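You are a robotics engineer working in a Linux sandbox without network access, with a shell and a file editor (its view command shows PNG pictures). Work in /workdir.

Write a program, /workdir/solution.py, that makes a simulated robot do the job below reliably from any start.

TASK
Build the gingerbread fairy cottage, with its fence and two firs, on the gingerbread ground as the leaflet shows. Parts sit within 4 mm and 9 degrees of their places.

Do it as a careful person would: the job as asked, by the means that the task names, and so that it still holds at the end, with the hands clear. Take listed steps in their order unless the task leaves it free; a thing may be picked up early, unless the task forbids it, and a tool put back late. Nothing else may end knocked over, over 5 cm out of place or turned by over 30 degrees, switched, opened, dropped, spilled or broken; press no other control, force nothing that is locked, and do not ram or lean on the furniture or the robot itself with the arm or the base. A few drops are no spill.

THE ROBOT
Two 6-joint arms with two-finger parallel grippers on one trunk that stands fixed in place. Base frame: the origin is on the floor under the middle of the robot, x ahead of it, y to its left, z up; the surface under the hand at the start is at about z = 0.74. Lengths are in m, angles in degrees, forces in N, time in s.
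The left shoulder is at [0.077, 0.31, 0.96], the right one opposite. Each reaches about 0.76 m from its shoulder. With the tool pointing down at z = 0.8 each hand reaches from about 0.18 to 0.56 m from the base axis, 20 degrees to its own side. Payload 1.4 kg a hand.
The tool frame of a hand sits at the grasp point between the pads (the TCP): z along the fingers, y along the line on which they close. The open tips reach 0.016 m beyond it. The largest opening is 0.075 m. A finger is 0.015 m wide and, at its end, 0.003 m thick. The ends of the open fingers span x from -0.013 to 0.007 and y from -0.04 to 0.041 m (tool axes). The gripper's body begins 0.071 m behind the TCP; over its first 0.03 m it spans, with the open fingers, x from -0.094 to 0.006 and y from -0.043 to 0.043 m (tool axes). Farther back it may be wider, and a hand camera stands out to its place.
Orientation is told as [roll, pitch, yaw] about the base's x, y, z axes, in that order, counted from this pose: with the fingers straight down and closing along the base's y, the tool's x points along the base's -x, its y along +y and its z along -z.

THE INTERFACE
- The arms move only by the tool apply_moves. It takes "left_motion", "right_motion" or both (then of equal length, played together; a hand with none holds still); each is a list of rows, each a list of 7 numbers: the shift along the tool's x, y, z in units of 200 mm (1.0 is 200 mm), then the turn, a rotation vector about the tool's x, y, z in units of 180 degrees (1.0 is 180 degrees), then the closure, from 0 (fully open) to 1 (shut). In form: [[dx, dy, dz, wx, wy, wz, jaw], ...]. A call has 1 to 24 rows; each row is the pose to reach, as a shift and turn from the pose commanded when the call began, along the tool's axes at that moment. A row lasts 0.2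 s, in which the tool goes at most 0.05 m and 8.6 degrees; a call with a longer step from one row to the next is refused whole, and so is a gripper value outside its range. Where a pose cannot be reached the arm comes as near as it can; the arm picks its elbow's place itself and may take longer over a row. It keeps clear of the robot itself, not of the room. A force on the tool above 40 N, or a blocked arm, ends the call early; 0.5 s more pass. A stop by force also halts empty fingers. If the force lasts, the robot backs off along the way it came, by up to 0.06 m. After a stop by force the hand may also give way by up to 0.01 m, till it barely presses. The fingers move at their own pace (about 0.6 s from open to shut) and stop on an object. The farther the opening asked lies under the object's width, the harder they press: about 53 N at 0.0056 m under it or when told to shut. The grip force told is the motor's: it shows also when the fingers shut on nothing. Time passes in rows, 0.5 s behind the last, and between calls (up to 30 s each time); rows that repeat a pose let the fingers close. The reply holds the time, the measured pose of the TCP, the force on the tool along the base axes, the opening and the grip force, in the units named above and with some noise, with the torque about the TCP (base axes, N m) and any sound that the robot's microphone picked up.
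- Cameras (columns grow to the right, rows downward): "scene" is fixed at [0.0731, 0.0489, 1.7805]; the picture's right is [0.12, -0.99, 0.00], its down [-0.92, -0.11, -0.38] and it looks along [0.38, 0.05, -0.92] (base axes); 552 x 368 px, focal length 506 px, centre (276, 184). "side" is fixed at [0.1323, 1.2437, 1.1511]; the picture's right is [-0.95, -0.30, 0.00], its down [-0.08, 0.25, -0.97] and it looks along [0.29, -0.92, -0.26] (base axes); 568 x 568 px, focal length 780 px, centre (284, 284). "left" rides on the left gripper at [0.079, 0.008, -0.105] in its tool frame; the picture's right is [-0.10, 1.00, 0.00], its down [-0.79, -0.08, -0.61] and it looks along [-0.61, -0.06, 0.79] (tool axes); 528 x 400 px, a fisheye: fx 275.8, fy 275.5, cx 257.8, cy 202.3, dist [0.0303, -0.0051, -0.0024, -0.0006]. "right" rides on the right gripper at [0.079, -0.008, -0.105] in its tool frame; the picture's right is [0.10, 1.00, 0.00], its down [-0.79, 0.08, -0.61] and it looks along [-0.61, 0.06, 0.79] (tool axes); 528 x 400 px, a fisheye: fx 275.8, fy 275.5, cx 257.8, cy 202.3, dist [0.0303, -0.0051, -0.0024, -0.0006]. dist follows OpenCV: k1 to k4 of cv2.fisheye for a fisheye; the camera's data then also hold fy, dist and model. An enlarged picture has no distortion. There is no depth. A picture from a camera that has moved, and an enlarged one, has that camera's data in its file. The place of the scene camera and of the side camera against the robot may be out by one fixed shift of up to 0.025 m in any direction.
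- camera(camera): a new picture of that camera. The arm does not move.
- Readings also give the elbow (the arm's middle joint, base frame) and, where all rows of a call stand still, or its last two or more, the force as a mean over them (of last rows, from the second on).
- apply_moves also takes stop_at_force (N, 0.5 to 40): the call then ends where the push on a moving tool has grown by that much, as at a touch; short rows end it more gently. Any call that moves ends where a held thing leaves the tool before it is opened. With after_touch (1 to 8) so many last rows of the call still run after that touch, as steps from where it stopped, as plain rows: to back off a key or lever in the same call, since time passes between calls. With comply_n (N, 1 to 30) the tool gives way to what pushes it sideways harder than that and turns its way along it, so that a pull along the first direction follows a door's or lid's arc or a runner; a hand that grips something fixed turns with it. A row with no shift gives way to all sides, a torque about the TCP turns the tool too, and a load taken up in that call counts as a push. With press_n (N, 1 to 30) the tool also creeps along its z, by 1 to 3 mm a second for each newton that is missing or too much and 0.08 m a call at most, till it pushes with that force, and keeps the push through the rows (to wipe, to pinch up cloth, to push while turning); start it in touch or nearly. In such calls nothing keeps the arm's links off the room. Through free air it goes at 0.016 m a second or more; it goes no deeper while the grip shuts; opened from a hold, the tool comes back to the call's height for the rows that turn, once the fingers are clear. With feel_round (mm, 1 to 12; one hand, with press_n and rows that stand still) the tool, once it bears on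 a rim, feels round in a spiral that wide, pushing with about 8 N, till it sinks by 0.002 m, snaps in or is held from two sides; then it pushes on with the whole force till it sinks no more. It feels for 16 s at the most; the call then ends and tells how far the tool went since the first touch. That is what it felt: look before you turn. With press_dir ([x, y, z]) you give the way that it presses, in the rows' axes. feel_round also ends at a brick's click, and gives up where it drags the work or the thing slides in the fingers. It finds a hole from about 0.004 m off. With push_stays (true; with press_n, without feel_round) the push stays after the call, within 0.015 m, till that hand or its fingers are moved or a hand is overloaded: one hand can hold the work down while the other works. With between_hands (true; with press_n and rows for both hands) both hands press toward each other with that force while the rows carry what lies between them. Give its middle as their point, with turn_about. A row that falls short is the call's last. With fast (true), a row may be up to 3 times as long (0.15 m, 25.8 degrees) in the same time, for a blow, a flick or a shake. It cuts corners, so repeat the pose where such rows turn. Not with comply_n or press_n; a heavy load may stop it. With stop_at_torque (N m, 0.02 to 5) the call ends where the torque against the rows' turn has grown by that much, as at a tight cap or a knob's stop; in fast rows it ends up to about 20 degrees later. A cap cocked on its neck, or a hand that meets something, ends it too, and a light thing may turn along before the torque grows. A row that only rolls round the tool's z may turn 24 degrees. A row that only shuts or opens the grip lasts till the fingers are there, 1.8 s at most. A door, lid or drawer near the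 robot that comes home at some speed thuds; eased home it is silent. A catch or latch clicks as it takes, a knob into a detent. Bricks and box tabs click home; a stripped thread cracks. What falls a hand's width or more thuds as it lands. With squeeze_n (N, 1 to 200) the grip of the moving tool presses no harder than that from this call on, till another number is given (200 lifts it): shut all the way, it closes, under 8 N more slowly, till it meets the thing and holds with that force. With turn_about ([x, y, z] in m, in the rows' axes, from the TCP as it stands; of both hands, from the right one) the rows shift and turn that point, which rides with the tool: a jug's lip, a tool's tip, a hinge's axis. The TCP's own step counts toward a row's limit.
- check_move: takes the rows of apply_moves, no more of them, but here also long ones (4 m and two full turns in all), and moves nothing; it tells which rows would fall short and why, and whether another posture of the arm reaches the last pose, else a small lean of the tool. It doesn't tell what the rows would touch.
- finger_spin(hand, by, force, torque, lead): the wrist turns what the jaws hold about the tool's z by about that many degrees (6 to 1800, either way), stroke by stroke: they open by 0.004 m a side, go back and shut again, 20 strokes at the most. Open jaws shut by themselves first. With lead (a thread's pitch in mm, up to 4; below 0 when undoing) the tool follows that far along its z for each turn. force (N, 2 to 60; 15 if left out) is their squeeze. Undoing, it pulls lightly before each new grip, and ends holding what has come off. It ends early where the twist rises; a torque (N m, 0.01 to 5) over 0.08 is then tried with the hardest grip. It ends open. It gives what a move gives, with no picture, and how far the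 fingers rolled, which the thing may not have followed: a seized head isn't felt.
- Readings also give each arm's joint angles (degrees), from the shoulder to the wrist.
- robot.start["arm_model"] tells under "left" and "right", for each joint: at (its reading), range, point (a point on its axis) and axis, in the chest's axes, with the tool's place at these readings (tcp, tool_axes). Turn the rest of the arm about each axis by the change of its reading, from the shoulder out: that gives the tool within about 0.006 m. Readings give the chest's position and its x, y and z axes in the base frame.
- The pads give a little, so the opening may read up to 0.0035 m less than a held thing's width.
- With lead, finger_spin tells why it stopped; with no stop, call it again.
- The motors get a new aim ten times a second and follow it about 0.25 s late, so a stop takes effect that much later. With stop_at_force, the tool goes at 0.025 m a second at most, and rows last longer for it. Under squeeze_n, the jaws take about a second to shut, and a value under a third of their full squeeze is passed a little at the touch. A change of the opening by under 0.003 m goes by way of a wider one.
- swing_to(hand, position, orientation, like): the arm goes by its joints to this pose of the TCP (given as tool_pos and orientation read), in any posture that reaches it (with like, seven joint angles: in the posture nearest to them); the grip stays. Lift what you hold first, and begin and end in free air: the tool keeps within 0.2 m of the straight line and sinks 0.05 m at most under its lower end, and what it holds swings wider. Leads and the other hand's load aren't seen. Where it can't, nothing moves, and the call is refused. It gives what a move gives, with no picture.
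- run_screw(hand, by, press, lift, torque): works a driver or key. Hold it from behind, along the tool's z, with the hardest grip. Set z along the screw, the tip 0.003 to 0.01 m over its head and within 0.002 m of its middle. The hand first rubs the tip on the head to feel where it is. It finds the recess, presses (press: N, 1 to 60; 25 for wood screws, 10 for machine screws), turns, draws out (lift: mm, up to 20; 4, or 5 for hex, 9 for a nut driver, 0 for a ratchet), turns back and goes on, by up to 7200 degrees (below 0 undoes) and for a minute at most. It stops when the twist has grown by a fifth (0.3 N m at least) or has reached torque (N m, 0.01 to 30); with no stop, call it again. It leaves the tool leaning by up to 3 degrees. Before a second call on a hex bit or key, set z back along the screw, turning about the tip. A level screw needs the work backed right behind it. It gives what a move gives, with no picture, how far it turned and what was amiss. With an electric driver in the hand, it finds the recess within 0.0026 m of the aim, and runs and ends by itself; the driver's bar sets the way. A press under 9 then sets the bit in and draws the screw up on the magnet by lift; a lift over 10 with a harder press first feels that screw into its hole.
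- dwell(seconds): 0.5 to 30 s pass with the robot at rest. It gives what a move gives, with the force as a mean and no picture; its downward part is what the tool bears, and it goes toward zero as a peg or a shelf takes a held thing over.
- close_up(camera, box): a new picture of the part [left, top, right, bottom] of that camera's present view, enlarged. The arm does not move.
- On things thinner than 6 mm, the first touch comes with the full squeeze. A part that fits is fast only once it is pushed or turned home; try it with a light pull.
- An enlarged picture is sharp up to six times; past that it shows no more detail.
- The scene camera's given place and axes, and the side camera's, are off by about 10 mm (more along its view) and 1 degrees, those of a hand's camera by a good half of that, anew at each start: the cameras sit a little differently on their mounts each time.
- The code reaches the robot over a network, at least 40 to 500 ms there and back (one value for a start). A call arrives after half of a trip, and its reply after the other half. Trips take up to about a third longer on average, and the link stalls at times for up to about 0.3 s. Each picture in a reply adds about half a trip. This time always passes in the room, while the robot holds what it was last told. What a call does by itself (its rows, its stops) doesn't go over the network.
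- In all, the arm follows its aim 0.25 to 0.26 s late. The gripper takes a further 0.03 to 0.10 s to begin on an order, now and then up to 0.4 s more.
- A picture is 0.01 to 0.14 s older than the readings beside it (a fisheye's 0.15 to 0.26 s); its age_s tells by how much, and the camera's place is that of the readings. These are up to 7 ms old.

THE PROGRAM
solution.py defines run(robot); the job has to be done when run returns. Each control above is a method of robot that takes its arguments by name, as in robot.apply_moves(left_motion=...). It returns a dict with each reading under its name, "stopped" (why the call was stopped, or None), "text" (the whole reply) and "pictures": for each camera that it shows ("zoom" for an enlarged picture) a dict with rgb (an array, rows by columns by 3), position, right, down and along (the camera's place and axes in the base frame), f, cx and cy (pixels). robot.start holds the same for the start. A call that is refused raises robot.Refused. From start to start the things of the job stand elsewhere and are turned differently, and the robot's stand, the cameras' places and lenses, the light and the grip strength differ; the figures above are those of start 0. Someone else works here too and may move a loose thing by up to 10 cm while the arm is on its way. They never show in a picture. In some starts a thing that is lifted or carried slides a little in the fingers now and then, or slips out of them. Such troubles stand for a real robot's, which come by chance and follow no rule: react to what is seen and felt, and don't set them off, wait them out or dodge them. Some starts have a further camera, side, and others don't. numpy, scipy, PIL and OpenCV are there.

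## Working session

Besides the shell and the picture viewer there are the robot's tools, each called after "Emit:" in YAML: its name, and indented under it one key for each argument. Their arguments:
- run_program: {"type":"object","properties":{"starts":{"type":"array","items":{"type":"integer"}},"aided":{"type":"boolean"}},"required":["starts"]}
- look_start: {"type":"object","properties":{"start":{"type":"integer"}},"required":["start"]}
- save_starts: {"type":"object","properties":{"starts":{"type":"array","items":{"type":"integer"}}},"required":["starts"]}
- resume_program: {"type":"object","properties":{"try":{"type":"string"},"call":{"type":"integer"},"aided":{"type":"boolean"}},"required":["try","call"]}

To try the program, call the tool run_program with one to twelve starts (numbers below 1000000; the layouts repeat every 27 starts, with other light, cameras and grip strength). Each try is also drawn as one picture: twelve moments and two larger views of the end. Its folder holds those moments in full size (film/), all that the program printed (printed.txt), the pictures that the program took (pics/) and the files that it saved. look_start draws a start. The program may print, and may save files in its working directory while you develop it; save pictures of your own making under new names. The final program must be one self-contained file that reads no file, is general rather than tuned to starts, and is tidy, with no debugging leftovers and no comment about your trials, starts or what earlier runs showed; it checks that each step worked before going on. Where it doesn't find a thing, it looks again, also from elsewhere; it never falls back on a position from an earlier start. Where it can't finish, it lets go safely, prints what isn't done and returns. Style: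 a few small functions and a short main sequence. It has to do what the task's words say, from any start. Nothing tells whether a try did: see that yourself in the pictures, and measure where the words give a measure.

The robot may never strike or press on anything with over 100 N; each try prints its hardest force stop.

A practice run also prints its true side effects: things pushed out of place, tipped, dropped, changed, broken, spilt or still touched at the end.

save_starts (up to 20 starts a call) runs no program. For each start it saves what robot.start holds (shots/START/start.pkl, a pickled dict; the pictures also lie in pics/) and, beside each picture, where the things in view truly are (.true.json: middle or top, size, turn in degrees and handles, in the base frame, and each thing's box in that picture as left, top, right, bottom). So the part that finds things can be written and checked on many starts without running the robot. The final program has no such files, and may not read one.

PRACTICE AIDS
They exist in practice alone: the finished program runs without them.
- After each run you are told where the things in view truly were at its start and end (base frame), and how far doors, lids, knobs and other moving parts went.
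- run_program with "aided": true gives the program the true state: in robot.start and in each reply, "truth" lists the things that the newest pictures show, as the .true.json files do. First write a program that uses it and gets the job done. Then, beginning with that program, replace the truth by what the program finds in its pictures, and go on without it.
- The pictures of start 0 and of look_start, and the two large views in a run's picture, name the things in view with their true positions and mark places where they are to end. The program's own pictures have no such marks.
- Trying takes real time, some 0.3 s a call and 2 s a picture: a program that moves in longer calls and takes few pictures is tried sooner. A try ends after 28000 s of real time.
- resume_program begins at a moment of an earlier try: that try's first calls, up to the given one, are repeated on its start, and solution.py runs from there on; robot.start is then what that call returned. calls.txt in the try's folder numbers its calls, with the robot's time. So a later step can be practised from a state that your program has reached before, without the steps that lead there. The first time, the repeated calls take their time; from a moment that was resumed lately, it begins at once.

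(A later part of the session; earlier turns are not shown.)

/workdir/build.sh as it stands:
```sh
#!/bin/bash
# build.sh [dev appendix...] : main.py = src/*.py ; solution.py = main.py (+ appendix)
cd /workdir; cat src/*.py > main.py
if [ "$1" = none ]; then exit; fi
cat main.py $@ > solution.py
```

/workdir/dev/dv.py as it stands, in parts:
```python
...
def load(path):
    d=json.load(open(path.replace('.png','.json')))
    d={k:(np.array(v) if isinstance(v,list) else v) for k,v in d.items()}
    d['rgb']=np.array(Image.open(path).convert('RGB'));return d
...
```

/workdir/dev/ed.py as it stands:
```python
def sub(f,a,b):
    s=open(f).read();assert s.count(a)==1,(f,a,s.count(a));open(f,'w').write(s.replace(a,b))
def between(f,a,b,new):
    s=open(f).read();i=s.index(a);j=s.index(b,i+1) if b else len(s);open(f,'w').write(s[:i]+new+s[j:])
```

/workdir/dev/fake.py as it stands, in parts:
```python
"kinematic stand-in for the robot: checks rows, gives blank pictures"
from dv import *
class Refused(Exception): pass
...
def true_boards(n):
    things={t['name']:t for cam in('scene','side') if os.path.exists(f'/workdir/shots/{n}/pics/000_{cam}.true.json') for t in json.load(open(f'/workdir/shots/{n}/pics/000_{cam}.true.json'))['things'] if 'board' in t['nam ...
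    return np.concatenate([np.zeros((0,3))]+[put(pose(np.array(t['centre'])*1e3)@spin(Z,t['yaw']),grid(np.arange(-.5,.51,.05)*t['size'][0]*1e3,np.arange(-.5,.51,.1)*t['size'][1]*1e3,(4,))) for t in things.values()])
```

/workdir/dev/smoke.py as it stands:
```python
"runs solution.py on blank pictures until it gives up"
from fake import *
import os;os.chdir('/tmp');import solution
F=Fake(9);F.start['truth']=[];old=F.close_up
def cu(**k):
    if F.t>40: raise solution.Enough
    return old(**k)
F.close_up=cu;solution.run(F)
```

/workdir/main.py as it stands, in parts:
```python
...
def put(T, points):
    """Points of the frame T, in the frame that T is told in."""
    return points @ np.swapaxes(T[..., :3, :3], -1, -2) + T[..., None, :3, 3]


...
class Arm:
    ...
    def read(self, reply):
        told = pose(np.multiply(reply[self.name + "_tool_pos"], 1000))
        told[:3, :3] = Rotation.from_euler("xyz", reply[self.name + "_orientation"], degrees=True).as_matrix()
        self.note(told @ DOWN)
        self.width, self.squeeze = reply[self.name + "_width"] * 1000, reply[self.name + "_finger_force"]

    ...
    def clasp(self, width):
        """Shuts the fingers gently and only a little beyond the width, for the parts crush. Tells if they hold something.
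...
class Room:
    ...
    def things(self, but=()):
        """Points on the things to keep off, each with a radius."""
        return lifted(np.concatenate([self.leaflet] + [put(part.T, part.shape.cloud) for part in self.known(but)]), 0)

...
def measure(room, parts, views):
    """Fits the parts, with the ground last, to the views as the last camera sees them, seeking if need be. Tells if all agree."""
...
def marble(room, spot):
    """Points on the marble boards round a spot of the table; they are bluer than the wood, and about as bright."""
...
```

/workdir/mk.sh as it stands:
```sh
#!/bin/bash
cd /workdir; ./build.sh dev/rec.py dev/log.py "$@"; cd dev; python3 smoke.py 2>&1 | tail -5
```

View /workdir/v/a.png

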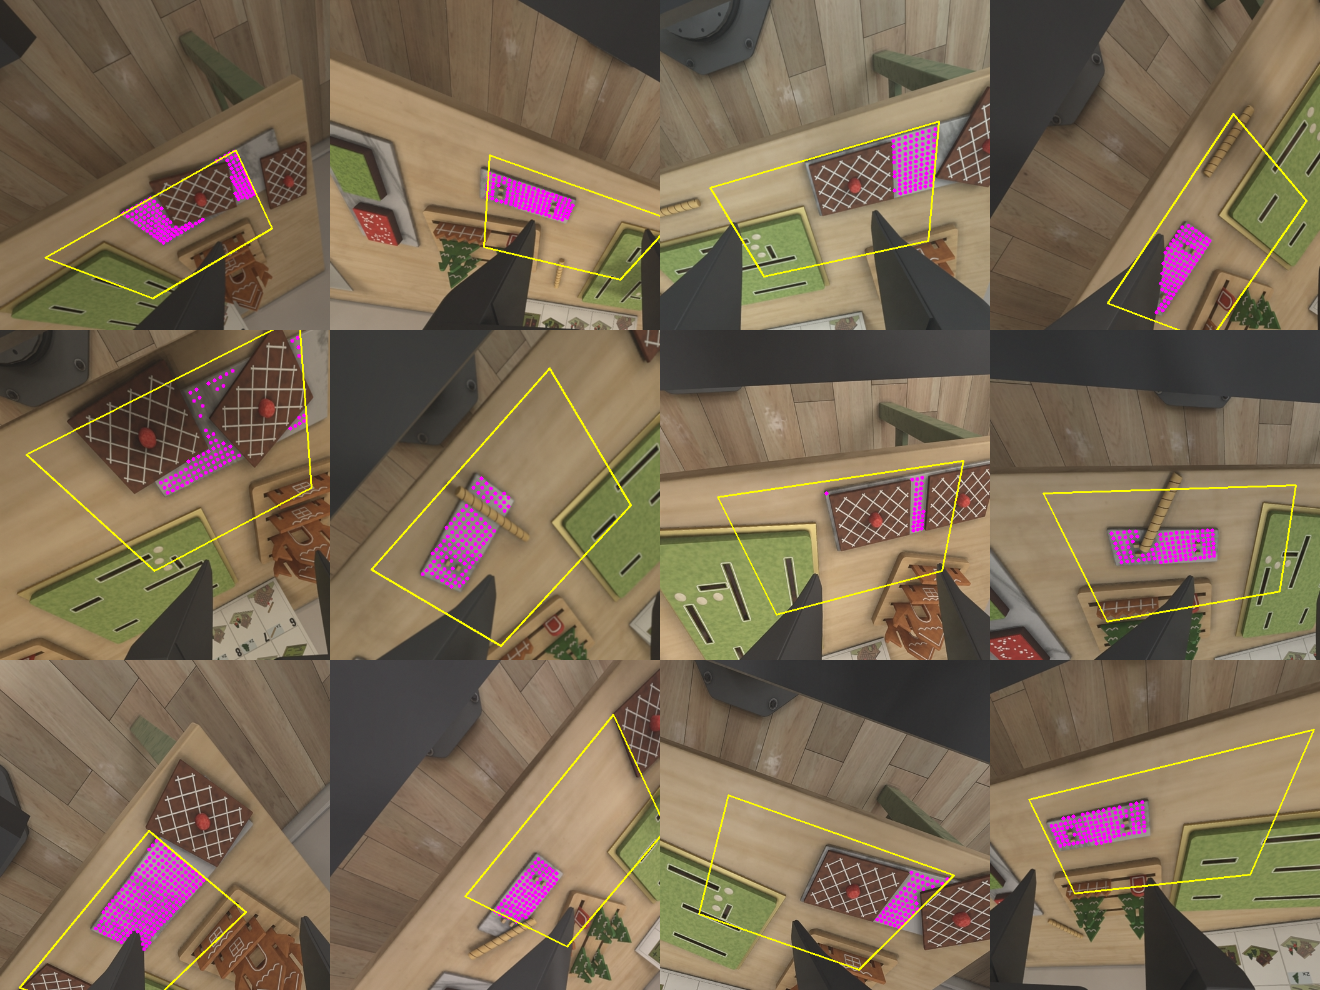

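```bash
cd /workdir/dev && sed -i 's/^from dv import \*/from dv import *\nimport os/' fake.py && python3 - <<'E'
exec(open('/workdir/dev/ed.py').read())
sub('/workdir/dev/fake.py',"    return np.concatenate([np.zeros((0,3))]+[put(","""    if 'marble wafer board' not in things:
        d=[t for t in json.load(open(f'/workdir/shots/{n}/pics/000_scene.true.json'))['things']+json.load(open(f'/workdir/shots/{n}/pics/000_side.true.json'))['things'] if 'fence' in t['name'] or 'cottage door' in t['name']]
        c=np.mean([t['centre'] for t in d],0);things['w']=dict(centre=(c[0]-.1,c[1]+.01,.744),yaw=-90,size=(.16,.06,.008))
    return np.concatenate([np.zeros((0,3))]+[put(""")
E
(python3 t42.py 0 1 2 3 4 5 6 > /tmp/a.txt 2>&1 & python3 t42.py 7 8 9 10 11 12 13 > /tmp/b.txt 2>&1; wait); cat /tmp/a.txt /tmp/b.txt | grep -v "^    " | cut -c1-260
```

```text
0 64s G[470.  77.] yaw -9 to[335.  57.] [] door:L73(1) wind:L73(1) wall:L7(7) wall:L7(6) fenc:R7(5) door:R7(8) roof:L18(3) roof:L18(3) ridg:L13(3) fork:R38(1) fork:R38(1) poin:NONE perch poin:R38(2)
1 33s G[528. 126.] yaw -88 to[360.  86.] ['roof'] door:L73(1) wind:L73(2) wall:L7(7) wall:L7(6) fenc:R7(5) door:R7(8) roof:L18(2) roof:L18(1) ridg:R13(4) fork:R38(1) fork:R38(1) poin:R38(1) poin:R38(1)
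2 23s G[537. 172.] yaw -176 to[394. 112.] [] door:L73(1) wind:L73(2) wall:L7(7) wall:L7(7) fenc:R7(7) door:NONE perch roof:L18R7(11) roof:L18(1) ridg:R13(5) fork:R38(1) fork:R38(1) poin:R38L56R38(18) poin:R38L56R38(17)
3 37s G[470. 125.] yaw 11 to[349.  65.] [] door:L73(1) wind:L73(2) wall:L7(7) wall:L7(6) fenc:R7(5) door:R7(8) roof:L18(2) roof:L18(3) ridg:R13(8) fork:R38(2) fork:R38(1) poin:NONE perch poin:R7(8)
4 29s G[522.  49.] yaw -90 to[433.  29.] ['ridg'] door:L73(2) wind:NONE wall:L7(7) wall:NONE fenc:R7(5) door:R7(8) roof:L18(3) roof:L18(1) ridg:L13(4) fork:R38(1) fork:R38(1) poin:R38(1) poin:R38(1)
5 25s G[526. 104.] yaw -87 to[360. 104.] [] door:L73(1) wind:L73(2) wall:L7(7) wall:L7(6) fenc:R7(5) door:R7(8) roof:L18(2) roof:L18(1) ridg:L13(2) fork:R38(1) fork:R38(1) poin:R38(1) poin:R38(1)
6 27s G[402.  57.] yaw -165 to[410.  97.] [] door:L73(1) wind:L73(1) wall:L7(7) wall:L7(7) fenc:R7(6) door:L7(8) roof:L18R7(11) roof:L18(1) ridg:L13(3) fork:R38(1) fork:R38(1) poin:R38(1) poin:R38(1)
7 60s G[495.  99.] yaw -95 to[360.  99.] [] door:L73(1) wind:L73(2) wall:L7(7) wall:L7(6) fenc:R7(5) door:R7(7) roof:L18(2) roof:L18(1) ridg:R13(5) fork:R38(1) fork:R38(1) poin:R38(1) poin:R38(1)
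8 32s G[476.  65.] yaw -93 to[435.  25.] [] door:L73(1) wind:L73(1) wall:L7(7) wall:L7(7) fenc:R7(5) door:R7(8) roof:R18(2) roof:L18(1) ridg:L13(2) fork:R38(1) fork:R38(1) poin:R38(1) poin:R38(1)
9 25s G[359. -22.] yaw 11 to[359. -22.] [] door:L73(1) wind:L73(1) wall:L7(7) wall:L7(6) fenc:R7(5) door:R7(7) roof:L18(4) roof:L18(2) ridg:R13(2) fork:R38(1) fork:R38(1) poin:R7(9) poin:R38(2)
10 23s G[518.  13.] yaw -88 to[434.  33.] [] door:L73(1) wind:L73(2) wall:L7(7) wall:L7(7) fenc:R7(5) door:R7(8) roof:L18(3) roof:L18(1) ridg:R13L13(21) fork:R38(1) fork:R38(1) poin:R38(1) poin:R38(1)
11 34s G[402.   6.] yaw -91 to[335.  46.] [] door:L73(1) wind:L73(1) wall:L7(7) wall:L7(6) fenc:R7(5) door:R7(7) roof:R18(4) roof:L18(1) ridg:R13(8) fork:R38(1) fork:R38(1) poin:R38(1) poin:R38(1)
12 25s G[498. 110.] yaw -90 to[460. 110.] [] door:L73(1) wind:L73(2) wall:L7(7) wall:L7(6) fenc:R7(5) door:L7(8) roof:L18(3) roof:L18(1) ridg:L13(2) fork:R38(1) fork:R38(1) poin:R38(3) poin:R38(1)
13 30s G[514.  94.] yaw -90 to[370.  54.] ['ridg'] door:L73(1) wind:L73(2) wall:L7(7) wall:L7(6) fenc:R7(5) door:R7(8) roof:L18(3) roof:L18(1) ridg:L13(3) fork:R38(1) fork:R38(1) poin:R38(1) poin:R38(1)
```

```bash
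cd /workdir/dev && (python3 mock.py 1 > /tmp/a.txt 2>&1 & python3 mock.py 13 > /tmp/b.txt 2>&1; wait); cat /tmp/a.txt /tmp/b.txt | cut -c1-600
```

```text
1 robot 1042s calls 594 pics 131 cpu 167s {} pull[-168.  -40.] pull[0. 0.] door:L73(1) wind:L73(2) wall:L7(7) wall:L7(6) fenc:R7(5) door:R7(8) roof:L18(2) roof:L18(1) ridg:R13(4) fork:R38(1) poin:R38(1)
13 robot 1028s calls 596 pics 131 cpu 155s {} pull[-144.  -40.] pull[0. 0.] door:L73(1) wind:L73(2) wall:L7(7) wall:L7(6) fenc:R7(5) door:R7(8) roof:L18(3) roof:L18(1) ridg:L13(3) fork:R38(1) poin:R38(1)
```

```bash
cd /workdir
./mk.sh
```

```text
end t=46 calls=17 cpu=3 built=0 
```

Emit:
run_program:
  starts: [2,4,8,34,3,6,10,13]
  aided: true

```text
start 2: the program ran to its end; ended at 1639 s after 726 calls; force stops 0; side effects: hut fir tip broken; hut roof broken; picture: runs/026_start2/film.png
truly, at the start (base frame, m): gingerbread ground middle [0.537, 0.172, 0.751], turned -176.0 degrees; doorway gable middle [0.605, 0.404, 0.811], turned -95.0 degrees; window gable middle [0.655, 0.4, 0.811], turned -95.0 degrees; cottage door middle [0.486, -0.133, 0.775], turned -82.0 degrees; cottage fence middle [0.5, -0.229, 0.771], turned -82.0 degrees; cottage wall middle [0.501, 0.412, 0.776], turned -95.0 degrees; forked fir half middle [0.537, -0.135, 0.788], turned -82.0 degrees; pointed fir half middle [0.586, -0.128, 0.792], turned -82.0 degrees; cottage wall middle [0.551, 0.408, 0.776], turned -95.0 degrees; forked fir half middle [0.552, -0.238, 0.788], turned -82.0 degrees; pointed fir half middle [0.602, -0.231, 0.792], turned -82.0 degrees; cottage roof middle [0.437, 0.607, 0.76], turned -98.0 degrees; cottage roof middle [0.376, 0.447, 0.76], turned -15.0 degrees; wafer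 ridge roll middle [0.604, -0.014, 0.746], turned -81.0 degrees; moss brownie middle [0.438, -0.38, 0.758], turned -90.0 degrees; green brownie box right front ear middle [0.395, -0.591, 0.741], turned to -0.0 degrees (shut 90.0, open 0.0)
truly, at the end (base frame, m): gingerbread ground middle [0.406, 0.095, 0.751], turned -175.0 degrees; doorway gable middle [0.46, 0.116, 0.815], turned -174.0 degrees; window gable middle [0.467, 0.035, 0.815], turned 5.0 degrees; cottage door middle [0.478, 0.143, 0.779], turned 95.0 degrees; cottage fence middle [0.398, 0.175, 0.775], turned -176.0 degrees; cottage wall middle [0.504, 0.079, 0.792], turned 95.0 degrees; forked fir half middle [0.304, 0.131, 0.792], turned 5.0 degrees; pointed fir half middle [0.596, 0.009, 0.751], turned 8.0 degrees; cottage wall middle [0.421, 0.072, 0.792], turned 95.0 degrees; forked fir half middle [0.316, 0.035, 0.792], turned 5.0 degrees; pointed fir half middle [0.601, -0.231, 0.792], turned -82.0 degrees; cottage roof middle [0.421, 0.071, 0.855], turned -175.0 degrees; cottage roof middle [0.505, 0.078, 0.855], turned 5.0 degrees; wafer ridge roll middle [0.463, 0.077, 0.887], turned -175.0 degrees; fir drying rack middle [0.544, -0.187, 0.749], turned -82.0 degrees; marble wafer board middle [0.398, -0.13, 0.748], turned -90.0 degrees
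truly, parts that move: green brownie box right front ear turns from 90 (shut) to 0 (open) degrees: -0 at the start, -0 to -0 on the way, -0 at the end
something is in the way of the fingers at the ground; trying again
the doorway gable does not go in; trying again
the window gable slipped out of the left hand; trying again
no free way for the right arm; trying again
the ridge roll cannot be made out over its place; trying again
no free way for the right arm; trying again
the fingers missed the pointed fir half; trying again
the pointed fir half slipped out of the right hand; trying again
no hand can bring the pointed fir half to its place; trying again
end t=1638 calls=726 cpu=470 built=11 door[-1. -1.  0.]t1 wind[-1.  0.  0.]t0 door[ 0. -1.  0.]t0 fenc[ 1. -0.  0.]t0 wall[-0. -1.  0.]t1 fork[0. 0. 0.]t0 wall[ 1. -1.  0.]t0 fork[-0. -0.  0.]t0 roof[1. 0. 1.]t45 roof[-1.  1.  1.]t45 ridg[-0. -2.  0.]t122

start 4: the program ran to its end; ended at 1041 s after 437 calls; force stops 0; side effects: none; picture: runs/026_start4/film.png
truly, at the start (base frame, m): gingerbread ground middle [0.522, 0.049, 0.751], turned -90.0 degrees; doorway gable middle [0.659, 0.393, 0.811], turned -84.0 degrees; window gable middle [0.709, 0.398, 0.811], turned -84.0 degrees; cottage door middle [0.503, -0.226, 0.775], turned -79.0 degrees; cottage fence middle [0.521, -0.321, 0.771], turned -79.0 degrees; cottage wall middle [0.555, 0.383, 0.776], turned -84.0 degrees; forked fir half middle [0.554, -0.226, 0.788], turned -79.0 degrees; pointed fir half middle [0.603, -0.217, 0.792], turned -79.0 degrees; cottage wall middle [0.605, 0.388, 0.776], turned -84.0 degrees; forked fir half middle [0.573, -0.329, 0.788], turned -79.0 degrees; pointed fir half middle [0.623, -0.319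, 0.792], turned -79.0 degrees; cottage roof middle [0.382, 0.487, 0.76], turned 64.0 degrees; cottage roof middle [0.388, 0.295, 0.76], turned 0.0 degrees; wafer ridge roll middle [0.354, -0.015, 0.746], turned 0.0 degrees; marble roof board middle [0.388, 0.37, 0.744], turned -90.0 degrees; moss brownie middle [0.438, -0.48, 0.758], turned -90.0 degrees
truly, at the end (base frame, m): gingerbread ground middle [0.384, 0.06, 0.751], turned -89.0 degrees; doorway gable middle [0.368, 0.115, 0.815], turned -89.0 degrees; window gable middle [0.447, 0.117, 0.815], turned -88.0 degrees; cottage door middle [0.503, -0.226, 0.775], turned -79.0 degrees; cottage fence middle [0.521, -0.321, 0.771], turned -79.0 degrees; cottage wall middle [0.409, 0.074, 0.792], turned -178.0 degrees; forked fir half middle [0.554, -0.226, 0.788], turned -79.0 degrees; pointed fir half middle [0.603, -0.217, 0.792], turned -79.0 degrees; cottage wall middle [0.577, 0.385, 0.776], turned -84.0 degrees; forked fir half middle [0.573, -0.329, 0.788], turned -79.0 degrees; pointed fir half middle [0.623, -0.319, 0.792], turned -79.0 degrees; cottage roof middle [0.382, 0.487, 0.76], turned 64.0 degrees; cottage roof middle [0.388, 0.295, 0.76], turned 0.0 degrees; wafer ridge roll middle [0.573, 0.269, 0.746], turned 93.0 degrees; gable drying rack middle [0.602, 0.387, 0.749], turned -84.0 degrees; marble roof board middle [0.388, 0.37, 0.744], turned -90.0 degrees
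something is in the way of the fingers at the window gable; trying again
something is in the way of the fingers at the window gable; trying again
the window gable slipped out of the left hand; trying again
the left arm refused: row 1 steps farther than a row can; nothing moved; trying again
the window gable does not go in; trying again
no hand can get at the wall; trying again
no hand can get at the wall; trying again
no hand can get at the wall; trying again
no hand can get at the wall; trying again
end t=1040 calls=436 cpu=256 built=3 door[-0. -0.  0.]t0 wind[-1. -1.  0.]t0 wall[0. 0. 0.]t0

start 8: the program ran to its end; ended at 1782 s after 723 calls; force stops 0; side effects: none; picture: runs/026_start8/film.png
truly, at the start (base frame, m): gingerbread ground middle [0.476, 0.065, 0.751], turned -93.0 degrees; doorway gable middle [0.515, 0.381, 0.811], turned -100.0 degrees; window gable middle [0.564, 0.373, 0.811], turned -100.0 degrees; cottage door middle [0.476, -0.213, 0.775], turned -100.0 degrees; cottage fence middle [0.46, -0.308, 0.771], turned -100.0 degrees; cottage wall middle [0.412, 0.399, 0.776], turned -100.0 degrees; forked fir half middle [0.524, -0.231, 0.788], turned -100.0 degrees; pointed fir half middle [0.573, -0.239, 0.792], turned -100.0 degrees; cottage wall middle [0.461, 0.391, 0.776], turned -100.0 degrees; forked fir half middle [0.506, -0.333, 0.788], turned -100.0 degrees; pointed fir half middle [0.555, -0.342, 0.792], turned -100.0 degrees; cottage roof middle [0.284, 0.369, 0.76], turned -155.0 degrees; cottage roof middle [0.255, 0.217, 0.76], turned -176.0 degrees; wafer ridge roll middle [0.289, -0.143, 0.761], turned -78.0 degrees; moss brownie middle [0.338, -0.48, 0.758], turned -90.0 degrees; marble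 roof board middle [0.284, 0.331, 0.744], turned -91.0 degrees
truly, at the end (base frame, m): gingerbread ground middle [0.425, 0.01, 0.751], turned -98.0 degrees; doorway gable middle [0.417, 0.065, 0.815], turned -98.0 degrees; window gable middle [0.499, 0.054, 0.815], turned -98.0 degrees; cottage door middle [0.394, 0.091, 0.779], turned -7.0 degrees; cottage fence middle [0.345, 0.021, 0.775], turned -97.0 degrees; cottage wall middle [0.452, 0.018, 0.792], turned 172.0 degrees; forked fir half middle [0.367, -0.081, 0.792], turned -98.0 degrees; pointed fir half middle [0.366, -0.081, 0.808], turned -8.0 degrees; cottage wall middle [0.463, 0.102, 0.792], turned 172.0 degrees; forked fir half middle [0.464, -0.09, 0.792], turned -97.0 degrees; pointed fir half middle [0.463, -0.09, 0.808], turned -7.0 degrees; cottage roof middle [0.465, 0.102, 0.855], turned 82.0 degrees; cottage roof middle [0.456, 0.017, 0.855], turned 83.0 degrees; wafer ridge roll middle [0.457, 0.06, 0.886], turned 82.0 degrees; moss brownie middle [0.338, -0.48, 0.758], turned -90.0 degrees; marble roof board middle [0.284, 0.331, 0.744], turned -91.0 degrees
the right arm refused: row 1 steps farther than a row can; nothing moved; trying again
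the fingers missed the door; trying again
the right arm is at the end of its reach; trying again
the fingers missed the ridge roll; trying again
the ridge roll cannot be made out over its place; trying again
the ridge roll cannot be made out over its place; trying again
the ridge roll cannot be made out over its place; trying again
end t=1782 calls=722 cpu=479 built=13 door[ 2. -1.  0.]t0 wind[1. 2. 0.]t3 door[ 0. -1.  0.]t0 fenc[ 0. -1.  0.]t0 wall[2. 1. 0.]t0 fork[0. 0. 0.]t0 poin[ 0. -0.  0.]t0 wall[-0. -0.  0.]t0 fork[-1.  1.  0.]t0 poin[-1.  0.  0.]t0 roof[-1.  2.  1.]t45 roof[3. 5. 1.]t45 ridg[ 1. -0. -1.]t56

start 34: the program ran to its end; ended at 788 s after 341 calls; force stops 0; side effects: none; picture: runs/026_start34/film.png
truly, at the start (base frame, m): gingerbread ground middle [0.495, 0.099, 0.751], turned -95.0 degrees; doorway gable middle [0.568, 0.428, 0.811], turned -88.0 degrees; window gable middle [0.617, 0.429, 0.811], turned -88.0 degrees; cottage door middle [0.458, -0.128, 0.775], turned -90.0 degrees; cottage fence middle [0.458, -0.225, 0.771], turned -90.0 degrees; cottage wall middle [0.463, 0.424, 0.776], turned -88.0 degrees; forked fir half middle [0.508, -0.138, 0.788], turned -90.0 degrees; pointed fir half middle [0.558, -0.138, 0.792], turned -90.0 degrees; cottage wall middle [0.513, 0.426, 0.776], turned -88.0 degrees; forked fir half middle [0.508, -0.242, 0.788], turned -90.0 degrees; pointed fir half middle [0.558, -0.242, 0.792], turned -90.0 degrees; cottage roof middle [0.328, 0.52, 0.76], turned 133.0 degrees; cottage roof middle [0.344, 0.354, 0.76], turned 4.0 degrees; wafer ridge roll middle [0.648, -0.346, 0.746], turned 123.0 degrees; marble roof board middle [0.338, 0.428, 0.744], turned -86.0 degrees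; moss brownie middle [0.388, -0.43, 0.758], turned -90.0 degrees
truly, at the end (base frame, m): gingerbread ground middle [0.399, 0.095, 0.751], turned -97.0 degrees; doorway gable middle [0.39, 0.151, 0.815], turned -97.0 degrees; window gable middle [0.47, 0.141, 0.815], turned -97.0 degrees; cottage door middle [0.614, 0.022, 0.743], turned -48.0 degrees; cottage fence middle [0.32, 0.105, 0.775], turned -97.0 degrees; cottage wall middle [0.425, 0.104, 0.792], turned 173.0 degrees; forked fir half middle [0.508, -0.138, 0.788], turned -90.0 degrees; pointed fir half middle [0.558, -0.138, 0.792], turned -90.0 degrees; cottage wall middle [0.436, 0.187, 0.792], turned 173.0 degrees; forked fir half middle [0.508, -0.242, 0.788], turned -90.0 degrees; pointed fir half middle [0.558, -0.242, 0.792], turned -90.0 degrees; cottage roof middle [0.328, 0.52, 0.76], turned 133.0 degrees; cottage roof middle [0.344, 0.354, 0.76], turned 4.0 degrees; wafer ridge roll middle [0.648, -0.346, 0.746], turned 123.0 degrees; fir drying rack middle [0.508, -0.19, 0.749], turned -90.0 degrees; marble wafer board middle [0.348, -0.18, 0.748], turned -90.0 degrees
the left arm was stopped: left hand out of reach, approached as far as the arm can; trying again
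the window gable does not go in; trying again
no free way for the left arm; trying again
no hand can bring the door to its place; trying again
no hand can bring the door to its place; trying again
no hand can bring the door to its place; trying again
no hand can bring the door to its place; trying again
no hand can bring the door to its place; trying again
no hand can bring the door to its place; trying again
end t=788 calls=341 cpu=330 built=5 door[ 1. -1.  0.]t0 wind[ 1. -0.  0.]t0 fenc[-0.  0.  0.]t0 wall[ 2. -0.  0.]t0 wall[0. 1. 0.]t1

start 3: the program ran to its end; ended at 2036 s after 925 calls; force stops 0; side effects: none; picture: runs/026_start3/film.png
truly, at the start (base frame, m): gingerbread ground middle [0.47, 0.125, 0.751], turned 11.0 degrees; doorway gable middle [0.568, 0.396, 0.811], turned -90.0 degrees; window gable middle [0.618, 0.396, 0.811], turned -90.0 degrees; cottage door middle [0.451, -0.117, 0.775], turned -94.0 degrees; cottage fence middle [0.445, -0.213, 0.771], turned -94.0 degrees; cottage wall middle [0.463, 0.396, 0.776], turned -90.0 degrees; forked fir half middle [0.501, -0.13, 0.788], turned -94.0 degrees; pointed fir half middle [0.55, -0.134, 0.792], turned -94.0 degrees; cottage wall middle [0.513, 0.396, 0.776], turned -90.0 degrees; forked fir half middle [0.493, -0.234, 0.788], turned -94.0 degrees; pointed fir half middle [0.543, -0.237, 0.792], turned -94.0 degrees; cottage roof middle [0.341, 0.62, 0.76], turned -82.0 degrees; cottage roof middle [0.35, 0.408, 0.76], turned -1.0 degrees; wafer ridge roll middle [0.635, -0.107, 0.746], turned 12.0 degrees; moss brownie middle [0.388, -0.38, 0.758], turned -90.0 degrees; marble roof board middle [0.352, 0.483, 0.744], turned -91.0 degrees
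truly, at the end (base frame, m): gingerbread ground middle [0.36, 0.068, 0.751], turned 13.0 degrees; doorway gable middle [0.31, 0.043, 0.815], turned -167.0 degrees; window gable middle [0.29, 0.124, 0.815], turned 13.0 degrees; cottage door middle [0.296, 0.012, 0.779], turned 102.0 degrees; cottage fence middle [0.378, -0.009, 0.775], turned -168.0 degrees; cottage wall middle [0.341, 0.091, 0.792], turned 103.0 degrees; forked fir half middle [0.466, 0.047, 0.792], turned 13.0 degrees; pointed fir half middle [0.467, 0.048, 0.808], turned -77.0 degrees; cottage wall middle [0.26, 0.073, 0.792], turned 103.0 degrees; forked fir half middle [0.442, 0.14, 0.792], turned 13.0 degrees; pointed fir half middle [0.441, 0.14, 0.808], turned -77.0 degrees; cottage roof middle [0.342, 0.089, 0.855], turned -166.0 degrees; cottage roof middle [0.26, 0.071, 0.855], turned -166.0 degrees; wafer ridge roll middle [0.301, 0.079, 0.887], turned 14.0 degrees; marble roof board middle [0.352, 0.483, 0.744], turned -91.0 degrees; moss brownie middle [0.388, -0.38, 0.758], turned -90.0 degrees
truly, parts that move: green brownie box right front ear turns from 90 (shut) to 0 (open) degrees: -0 at the start, -0 to -0 on the way, -0 at the end
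the doorway gable does not go in; trying again
the left arm is at the end of its reach; trying again
something is in the way of the fingers at the window gable; trying again
the window gable does not go in; trying again
the left arm is at the end of its reach; trying again
the door does not go in; trying again
end t=2036 calls=925 cpu=444 built=13 door[1. 2. 0.]t1 wind[-1.  5.  0.]t6 door[1. 1. 0.]t0 fenc[0. 1. 0.]t0 wall[0. 2. 0.]t0 fork[1. 1. 0.]t0 poin[2. 2. 0.]t0 wall[-0.  2.  0.]t0 fork[ 1. -0.  0.]t0 poin[0. 0. 0.]t0 roof[ 1. -0.  1.]t45 roof[-1.  0.  1.]t45 ridg[-0. -1.  0.]t11

start 6: the program ran to its end; ended at 1091 s after 522 calls; force stops 0; side effects: none; picture: runs/026_start6/film.png
truly, at the start (base frame, m): gingerbread ground middle [0.402, 0.057, 0.751], turned -165.0 degrees; doorway gable middle [0.501, 0.368, 0.811], turned -77.0 degrees; window gable middle [0.55, 0.38, 0.811], turned -77.0 degrees; cottage door middle [0.429, -0.195, 0.775], turned -74.0 degrees; cottage fence middle [0.456, -0.288, 0.771], turned -74.0 degrees; cottage wall middle [0.4, 0.344, 0.776], turned -77.0 degrees; forked fir half middle [0.479, -0.19, 0.788], turned -74.0 degrees; pointed fir half middle [0.527, -0.176, 0.792], turned -74.0 degrees; cottage wall middle [0.448, 0.356, 0.776], turned -77.0 degrees; forked fir half middle [0.509, -0.29, 0.788], turned -74.0 degrees; pointed fir half middle [0.557, -0.276, 0.792], turned -74.0 degrees; cottage roof middle [0.266, 0.437, 0.76], turned 2.0 degrees; cottage roof middle [0.27, 0.287, 0.76], turned 2.0 degrees; wafer ridge roll middle [0.364, -0.176, 0.747], turned -172.0 degrees; marble roof board middle [0.268, 0.362, 0.744], turned -88.0 degrees; moss brownie middle [0.338, -0.48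, 0.758], turned -90.0 degrees
truly, at the end (base frame, m): gingerbread ground middle [0.402, 0.057, 0.751], turned -165.0 degrees; doorway gable middle [0.451, 0.086, 0.815], turned -165.0 degrees; window gable middle [0.472, 0.008, 0.815], turned -165.0 degrees; cottage door middle [0.465, 0.117, 0.779], turned -74.0 degrees; cottage fence middle [0.381, 0.134, 0.775], turned 15.0 degrees; cottage wall middle [0.501, 0.058, 0.792], turned -75.0 degrees; forked fir half middle [0.296, 0.075, 0.792], turned 15.0 degrees; pointed fir half middle [0.295, 0.075, 0.808], turned -75.0 degrees; cottage wall middle [0.421, 0.036, 0.792], turned -75.0 degrees; forked fir half middle [0.324, -0.018, 0.792], turned 15.0 degrees; pointed fir half middle [0.324, -0.018, 0.808], turned -75.0 degrees; cottage roof middle [0.503, 0.057, 0.855], turned 15.0 degrees; cottage roof middle [0.421, 0.036, 0.855], turned 15.0 degrees; wafer ridge roll middle [0.461, 0.049, 0.887], turned -165.0 degrees; moss brownie middle [0.338, -0.48, 0.758], turned -90.0 degrees; marble roof board middle [0.268, 0.362, 0.744], turned -88.0 degrees
end t=1091 calls=522 cpu=271 built=13 door[ 0. -0.  0.]t0 wind[0. 0. 0.]t0 door[-0. -1.  0.]t0 fenc[0. 0. 0.]t0 wall[ 0. -0.  0.]t0 fork[-0.  0.  0.]t0 poin[1. 0. 0.]t0 wall[1. 0. 0.]t0 fork[-0.  0.  0.]t0 poin[-0.  1.  0.]t0 roof[-2.  1.  1.]t45 roof[1. 0. 1.]t45 ridg[ 0. -2.  0.]t124

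start 10: the program ran to its end; ended at 1453 s after 696 calls; force stops 0; side effects: hut roof broken; hut roof is still touched; picture: runs/026_start10/film.png
truly, at the start (base frame, m): gingerbread ground middle [0.518, 0.013, 0.751], turned -88.0 degrees; doorway gable middle [0.555, 0.296, 0.811], turned -93.0 degrees; window gable middle [0.605, 0.293, 0.811], turned -93.0 degrees; cottage door middle [0.44, -0.235, 0.775], turned -89.0 degrees; cottage fence middle [0.441, -0.332, 0.771], turned -89.0 degrees; cottage wall middle [0.451, 0.301, 0.776], turned -93.0 degrees; forked fir half middle [0.49, -0.244, 0.788], turned -89.0 degrees; pointed fir half middle [0.54, -0.243, 0.792], turned -89.0 degrees; cottage wall middle [0.501, 0.298, 0.776], turned -93.0 degrees; forked fir half middle [0.491, -0.348, 0.788], turned -89.0 degrees; pointed fir half middle [0.541, -0.347, 0.792], turned -89.0 degrees; cottage roof middle [0.35, 0.423, 0.76], turned -5.0 degrees; cottage roof middle [0.337, 0.273, 0.76], turned -5.0 degrees; wafer ridge roll middle [0.627, -0.235, 0.746], turned -33.0 degrees; marble roof board middle [0.344, 0.348, 0.744], turned -95.0 degrees; moss brownie middle [0.388, -0.53, 0.758], turned -90.0 degrees
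truly, at the end (base frame, m): gingerbread ground middle [0.444, 0.023, 0.751], turned -85.0 degrees; doorway gable middle [0.427, 0.077, 0.815], turned -85.0 degrees; window gable middle [0.507, 0.084, 0.815], turned -85.0 degrees; cottage door middle [0.397, 0.094, 0.779], turned -174.0 degrees; cottage fence middle [0.365, 0.016, 0.775], turned 95.0 degrees; cottage wall middle [0.469, 0.038, 0.792], turned -175.0 degrees; forked fir half middle [0.49, -0.244, 0.788], turned -89.0 degrees; pointed fir half middle [0.54, -0.243, 0.792], turned -89.0 degrees; cottage wall middle [0.461, 0.121, 0.792], turned -175.0 degrees; forked fir half middle [0.491, -0.348, 0.788], turned -89.0 degrees; pointed fir half middle [0.541, -0.347, 0.792], turned -89.0 degrees; cottage roof middle [0.35, 0.423, 0.76], turned -5.0 degrees; cottage roof middle [0.38, -0.053, 0.984], turned -60.0 degrees; wafer ridge roll middle [0.627, -0.235, 0.746], turned -33.0 degrees; marble wafer board middle [0.348, -0.28, 0.748], turned -90.0 degrees; fir drying rack middle [0.49, -0.296, 0.749], turned -89.0 degrees
the window gable does not go in; trying again
the window gable does not go in; trying again
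the hands find no place to meet; trying again
the window gable does not go in; trying again
the window gable does not go in; trying again
the hands find no place to meet; trying again
the fingers missed the fence; trying again
the fingers missed the roof; trying again
the fingers missed the roof; trying again
end t=1453 calls=696 cpu=370 built=6 door[-0.  3.  0.]t3 wind[-0.  3.  0.]t3 door[1. 0. 0.]t0 fenc[0. 1. 0.]t0 wall[1. 1. 0.]t0 wall[0. 0. 0.]t0

start 13: the program ran to its end; ended at 803 s after 297 calls; force stops 0; side effects: hut ridge broken; hut back is still touched; picture: runs/026_start13/film.png
truly, at the start (base frame, m): gingerbread ground middle [0.514, 0.094, 0.751], turned -90.0 degrees; doorway gable middle [0.567, 0.422, 0.811], turned -87.0 degrees; window gable middle [0.617, 0.425, 0.811], turned -87.0 degrees; cottage door middle [0.452, -0.169, 0.775], turned -78.0 degrees; cottage fence middle [0.472, -0.264, 0.771], turned -78.0 degrees; cottage wall middle [0.463, 0.417, 0.776], turned -87.0 degrees; forked fir half middle [0.503, -0.168, 0.788], turned -78.0 degrees; pointed fir half middle [0.552, -0.158, 0.792], turned -78.0 degrees; cottage wall middle [0.513, 0.419, 0.776], turned -87.0 degrees; forked fir half middle [0.524, -0.27, 0.788], turned -78.0 degrees; pointed fir half middle [0.573, -0.26, 0.792], turned -78.0 degrees; cottage roof middle [0.338, 0.515, 0.76], turned 1.0 degrees; cottage roof middle [0.346, 0.344, 0.76], turned 6.0 degrees; wafer ridge roll middle [0.306, 0.001, 0.746], turned -151.0 degrees; marble roof board middle [0.339, 0.419, 0.744], turned -84.0 degrees; moss brownie middle [0.388, -0.43, 0.758], turned -90.0 degrees
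truly, at the end (base frame, m): gingerbread ground middle [0.376, 0.058, 0.751], turned -92.0 degrees; doorway gable middle [0.363, 0.114, 0.815], turned -92.0 degrees; window gable middle [0.497, -0.105, 0.992], turned -69.0 degrees; cottage door middle [0.452, -0.169, 0.775], turned -78.0 degrees; cottage fence middle [0.472, -0.264, 0.771], turned -78.0 degrees; cottage wall middle [0.463, 0.417, 0.776], turned -87.0 degrees; forked fir half middle [0.503, -0.168, 0.788], turned -78.0 degrees; pointed fir half middle [0.552, -0.158, 0.792], turned -78.0 degrees; cottage wall middle [0.513, 0.419, 0.776], turned -87.0 degrees; forked fir half middle [0.524, -0.27, 0.788], turned -78.0 degrees; pointed fir half middle [0.573, -0.26, 0.792], turned -78.0 degrees; cottage roof middle [0.338, 0.515, 0.76], turned 1.0 degrees; cottage roof middle [0.346, 0.344, 0.76], turned 6.0 degrees; wafer ridge roll middle [0.278, -0.19, 0.745], turned -1.0 degrees; fir drying rack middle [0.513, -0.219, 0.749], turned -78.0 degrees; marble wafer board middle [0.347, -0.182, 0.748], turned -90.0 degrees
the fingers missed the ridge roll; trying again
the fingers missed the ridge roll; trying again
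the fingers missed the ridge roll; trying again
the window gable slipped out of the left hand; trying again
the window gable slipped out of the left hand; trying again
no free way back for the left arm; trying again
no free way for the left arm; trying again
no free way for the left arm; trying again
no free way for the left arm; trying again
end t=802 calls=297 cpu=267 built=1 door[-1.  0.  0.]t0
```

```bash
cd /workdir; for s in 2 4 8 34 3 6 10 13; do echo == $s; grep -h "clasp" runs/026_start$s/log.txt | awk '{printf "%s>%s/%s ", $(NF-3), $(NF-1), $NF}'; echo; done; ./lg 026_start13 "" 165 | grep -v "^ *[0-9]* [0-9]* *seated" | head -90
```

```text
== 2
13>10.2/6.0 73>68.3/5.6 73>69.1/4.8 42>42.2/4.6 73>67.2/7.3 7>6.0/7.8 7>5.6/8.8 7>5.3/7.8 30>28.8/4.1 7>5.5/8.7 18>17.2/8.0 7>5.7/8.4 18>17.0/8.5 13>9.7/6.3 13>9.2/5.0 38>38.2/4.6 38>38.2/6.5 38>37.7/5.9 56>50.1/0.0 
== 4
13>10.4/5.5 73>68.2/7.4 73>68.6/6.7 73>68.3/7.7 42>43.6/6.1 73>69.1/5.2 7>6.1/7.1 
== 8
13>9.4/2.6 73>69.2/3.9 73>67.9/8.6 7>5.0/7.6 7>5.9/8.8 7>6.0/7.5 7>5.7/0.0 7>4.4/6.6 18>17.1/5.6 18>17.5/4.5 13>9.5/7.4 13>10.0/3.8 13>10.1/0.1 13>9.4/1.6 38>38.1/4.7 38>37.5/6.7 38>37.3/8.3 38>38.3/4.1 
== 34
73>69.1/3.8 73>69.0/4.9 7>5.5/9.1 7>6.0/19.2 7>6.4/10.2 7>5.4/8.8 
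== 3
73>68.4/5.9 14>14.4/5.6 73>70.5/5.5 73>68.5/6.1 7>5.1/7.3 7>5.9/7.6 7>6.0/6.0 7>5.9/6.9 7>5.9/7.9 30>29.3/7.3 7>4.4/16.5 18>17.3/6.2 18>16.6/7.7 13>9.7/8.3 38>37.9/5.3 38>37.0/8.9 7>6.2/7.4 38>38.0/6.6 7>5.2/6.6 
== 6
73>69.2/4.9 73>68.8/5.0 7>5.4/7.4 7>6.2/16.7 7>6.4/6.4 30>28.5/8.2 7>4.6/6.4 18>17.5/9.2 7>6.6/9.6 18>17.3/8.4 13>9.8/6.1 38>38.3/4.5 38>37.7/7.4 38>37.8/7.9 38>37.6/7.6 
== 10
73>67.9/8.2 73>69.1/4.7 42>42.6/8.2 73>69.5/5.8 42>43.6/7.9 73>68.4/8.0 7>6.4/9.0 7>5.3/8.4 7>4.3/0.1 7>3.9/2.6 7>6.1/8.5 18>17.2/6.5 7>5.3/7.8 7>3.9/0.8 7>4.7/0.0 
== 13
13>10.2/1.1 13>9.8/1.0 13>10.3/0.2 13>9.3/2.5 73>68.8/5.4 73>67.9/8.8 42>43.3/4.2 42>42.3/5.2 73>66.9/7.9 
 88 219 STATE surveyed
 88 219 pull [-146.7 -40 0.] [516.5 92.6] -90
 90 252 measure True [90] ridge roll [0.82] moved [-2.7 -1.4 0.3 0.5 0.3 -0.]
 93 262 measure True [90, 93] ridge roll [0.82 0.84] moved [2.3 -1.1 -1.2 -0.6 -0.1 0.]
 96 268 stroke passed 2.1 sq 25.2/0 tool [0.4 0.3 2.1 0 0.2 0.1] F [-3.2, 4.6, 1.1]
 100 277 clasp 13 -> 10.2 1.1
 104 283 let_go left 50
 104 283 RETRY the fingers missed the ridge roll; trying again
 104 283 pull [-146.7 -40 0.] [516.5 92.6] -90
 106 317 measure True [106] ridge roll [0.56] moved [6.6 0.4 -1.1 1.7 1.5 -0.]
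 109 324 measure True [106, 109] ridge roll [0.26 0.85] moved [2.4 -0.6 0.9 0.2 -1.4 0.]
 112 330 stroke passed 1.6 sq 25.1/0 tool [0.8 0 1.6 -0.1 0.1 -0.1] F [1.4, -0.8, -0.2]
 116 339 clasp 13 -> 9.8 1.0
 120 345 let_go left 50
 120 345 RETRY the fingers missed the ridge roll; trying again
 120 345 pull [-146.7 -40 0.] [516.5 92.6] -90
 122 380 measure True [122] ridge roll [0.42] moved [-4.9 -2.1 -2.1 0 0.5 -0.]
 125 386 measure True [122, 125] ridge roll [0.4 0.83] moved [1.3 0.3 1.8 -1.2 -0.3 0.]
 128 394 stroke passed -0.1 sq 25.1/0 tool [-0.4 -0.1 -0.1 0.1 -0.2 0.] F [-0.4, 0.0, 2.1]
 129 397 clasp 13 -> 10.3 0.2
 133 404 let_go left 50
 133 404 RETRY the fingers missed the ridge roll; trying again
 133 404 pull [-146.7 -40 0.] [516.5 92.6] -90
 135 430 measure False [135] ridge roll [0.34] moved [0 0 0 0 0 0.]
 137 434 measure True [137, 135] ridge roll [0.55 0.26] moved [-0.9 1.1 -5.3 1.8 2 -0.]
 140 441 measure True [137, 135, 140] ridge roll [0.55 0.29 0.12] moved [-1 -1.6 -0.2 0.2 0.6 -0.]
 143 448 stroke passed -2.1 sq 25.2/0 tool [-0.9 -2.8 -2.1 0.4 -0.1 -0.] F [-0.2, -0.8, 3.6]
 144 451 stroke passed -1.9 sq 25.2/0 tool [-1.1 -0.3 -1.9 0 -0.4 0.2] F [0.2, 0.7, 3.7]
 145 454 stroke passed -2.1 sq 25.2/0 tool [0.5 0.8 -2.1 0 0.1 -0.1] F [-0.5, -0.4, 2.9]
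 146 458 clasp 13 -> 9.3 2.5
 154 479 let_go right 50
 156 483 measure True [156] ground [0.86] moved [0 -0.9 -0.8 -0.1 0 -0.1]
 159 490 measure True [156, 159] ground [0.88 0.75] moved [-3.7 -0.8 0.2 0 0.3 0.1]
 162 497 stroke passed 3.0 sq 75.1/0 tool [0.7 -0.4 3 0.1 0.3 0.1] F [-2.5, 1.8, 0.0]
 167 512 towed ground [-146.7 -40 0.] [370.7 53.3 753.3] [array([0.2, 0.4, 0.1, -0.1, 0.1, 0.2]), array([-0.2, 0.4, 1.1, -1 , -0.1, -0.1])]
 169 515 measure True [169] ground [0.43] moved [-13.3 7.3 0.1 1.1 -1.4 -2.1]
 169 515 STATE drawn
 171 520 measure True [171] doorway gable [0.73] moved [-0.3 1.8 0.2 0 0.1 0.]
 171 520 plan doorway gable left w73 tips [0 90 -4.8] z [0 -0.89 -0.45] cost 1.0;
 173 525 measure True [171, 173] doorway gable [0.74 0.78] moved [-0.9 1 0.7 0.2 0.1 0.1]
 176 531 stroke passed 0.5 sq 75.1/0 tool [-0.5 0.1 0.8 -0.1 0 0.1] F [-0.5, -0.3, 1.1]
 177 535 stroke passed 0.7 sq 75.1/0 tool [0.1 -0.5 0.8 0.2 -0.3 0.1] F [5.4, 2.1, 0.7]
 178 538 clasp 73 -> 68.8 5.4
 183 549 measure True [182, 183] doorway gable [0.66 0.9] moved [0.1 -0.9 -1.9 2.1 -0.2 0.1] ground [0.85 0.74] moved [9.4 1.6 -1.1 -1.1 1.1 0.2]
 185 555 stroke passed 5.5 sq 68.8/6 load [0.3 -5.4 1.3 0 -0.1 0.] F [0.7, 0.8, 0.3]
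 186 556 start_in True [-0.2 7.6 1.5 2.3 -0.1 -2.3] F [0.4, 0.0, -0.6]
 187 559 push_home True [0 0.6 -0.3 0.1 0 -0.1] F [-1.5, 2.4, 3.1]
 189 559 measure True [188, 189] doorway gable [0.52 0.81] moved [0.1 0.3 0.2 0.2 0 -0.1] ground [0.86 0.76] moved [-0.2 -0.2 -0.2 0 0 0.1]
 193 566 let_go left 75
 195 566 measure True [194, 195] doorway gable [0.57 0.85] moved [-0.1 0 0.1 -0.2 -0.4 0.1] ground [0.88 0.81] moved [0.4 0 0.2 0 0 -0.1]
 195 566 TRUE door[-1 1 0.]t0
 195 566 STATE built doorway gable
 197 572 measure True [197] window gable [0.78] moved [-2.1 -0.5 -0.5 0 0.2 -0.1]
 197 572 plan window gable left w73 tips [0 91 -4.9] z [0 -0.81 -0.59] cost 1.5;
 200 582 measure True [197, 200] window gable [0.79 0.89] moved [0.9 0.2 0.5 0.2 0 0.1]
 203 588 stroke passed -1.6 sq 73.8/0 tool [-1 -0.1 -1.2 -0.2 -0.1 -0.] F [0.9, 0.4, -0.5]
 204 591 stroke passed 0.5 sq 73.8/0 tool [-0.1 -0.5 0.7 0.2 -0.1 -0.1] F [2.5, 0.3, 0.3]
 205 594 stroke passed 0.4 sq 73.8/0 tool [0.1 -0.4 0.4 0.4 0 -0.] F [0.1, 0.6, 1.0]
 206 597 clasp 73 -> 67.9 8.8
 211 608 measure True [210, 211] window gable [0.6 0.84] moved [0.1 -0.8 -1.6 1.1 -0.1 -0.3] ground [0.59 0.67] moved [-0.1 1.1 0.3 0 -0.1 -0.2]
 213 614 stroke passed 0.2 sq 67.9/9 load [-0.7 -0.1 -3.3 0.8 0.1 -0.1] F [0.8, 0.5, 3.7]
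 214 615 start_in False [-1.1 14.2 -3 0.9 0.3 -2.1] F [0.3, 1.2, 2.7]
 217 617 measure True [216, 217] window gable [0.65 0.85] moved [0.1 -0.3 1.2 -3.8 0.1 0.2] ground [0.68 0.63] moved [-0.2 0.1 -0.7 0 0 -0.1]
 219 623 stroke passed -0.1 sq 67.9/9 load [-0.8 0.1 -0.2 0 -0.1 0.1] F [0.5, 1.0, 2.3]
 220 624 start_in False [-0.5 14.5 -1.8 -4.5 0 -2.2] F [0.0, 1.1, 0.9]
 223 626 measure True [222, 223] window gable [0.63 0.83] moved [0 -0.1 2 -3.9 -0.1 0.1] ground [0.69 0.6] moved [0.3 -0.1 0.4 0 0 -0.]
 225 632 stroke passed 0.4 sq 67.9/9 load [1.2 -0.2 -1.2 0.2 -0.1 0.] F [0.1, -0.3, 0.7]
 226 634 start_in False [0 13.8 -0.6 -8.7 0 -2.2] F [-1.4, 0.8, 1.1]
 229 636 measure True [228, 229] window gable [0.63 0.87] moved [0 0.1 1.6 -2.9 0 0.] ground [0.72 0.61] moved [-0.1 -0.2 0.4 0 0 0.]
 231 642 stroke passed -4.2 sq 67.8/8 load [1.1 5.3 -8.1 1.6 0.7 0.3] F [0.6, 0.0, 2.5]
 232 643 start_in False [0.4 18.7 -7.4 -7.8 0.2 -2.3] F [1.3, 0.0, 3.0]
 235 645 measure True [234, 235] window gable [0.63 0.85] moved [0.2 -4.2 -2.7 5.3 0.1 0.5] ground [0.59 0.66] moved [-0.1 -0.2 -0.1 0 0 0.2]
 237 651 stroke passed 0.3 sq 67.9/8 load [-1 -0.7 4.3 -0.7 -0.2 -0.2] F [-0.3, 0.6, 2.7]
 238 653 start_in False [-1.2 14.2 2.9 -6.1 -0.1 -2.5] F [0.1, 0.4, 1.8]
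 241 654 measure True [240, 241] window gable [0.59 0.82] moved [0.2 -0.4 1.4 -4.6 -0.1 0.2] ground [0.71 0.63] moved [0.4 0.2 -0.3 0 0 -0.2]
 244 662 start_in TROUBLE the window gable slipped out of the left hand
 244 662 carry_in TROUBLE the window gable slipped out of the left hand
 244 662 RETRY the window gable slipped out of the left hand; trying again
 246 666 measure True [246] ground [0.74] moved [-2.3 -1 1.6 -0.1 0 0.6]
 250 676 measure False [250, 248] window gable [0.13 0.02] moved [0 0 0 0 0 0.] ground [0.63 0.81] moved [0 0 0 0 0 0.]
 252 682 measure False [252, 250, 248] window gable [0.14 0.1 0.01] moved [0 0 0 0 0 0.] ground [0.67 0.62 0.81] moved [0 0 0 0 0 0.]
 254 689 measure False [254, 252, 250, 248] window gable [0.05 0.1 0.06 0.01] moved [0 0 0 0 0 0.] ground [0.81 0.66 0.61 0.8] moved [0 0 0 0 0 0.]
 256 696 pose window gable [256] [512.9 106.6 754.1] 1.37 0.56
 258 701 pose window gable [256, 258] [512.6 107.5 758.] 1.62 0.75
 258 701 identify window gable True left 0
 260 706 measure True [260] window gable [0.8] moved [1.4 -0.6 0.6 -0.2 0.1 -0.4]
 260 706 plan window gable left w42 tips [0.3 21 -1.1] z [0.26 0 -0.97] cost 8.6; right w73 tips [0 91.7 4.2] z [0 -0.71 0.71] cost 2.5;
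 263 721 measure True [260, 263] window gable [0.79 0.86] moved [-0.6 -1.9 -0.4 -0.4 0 0.4]
 266 727 stroke passed 0.6 sq 53.5/0 tool [1.7 0.1 0.6 0.2 0.2 0.1] F [6.4, -0.9, 0.5]
 267 730 clasp 42 -> 43.3 4.2
```

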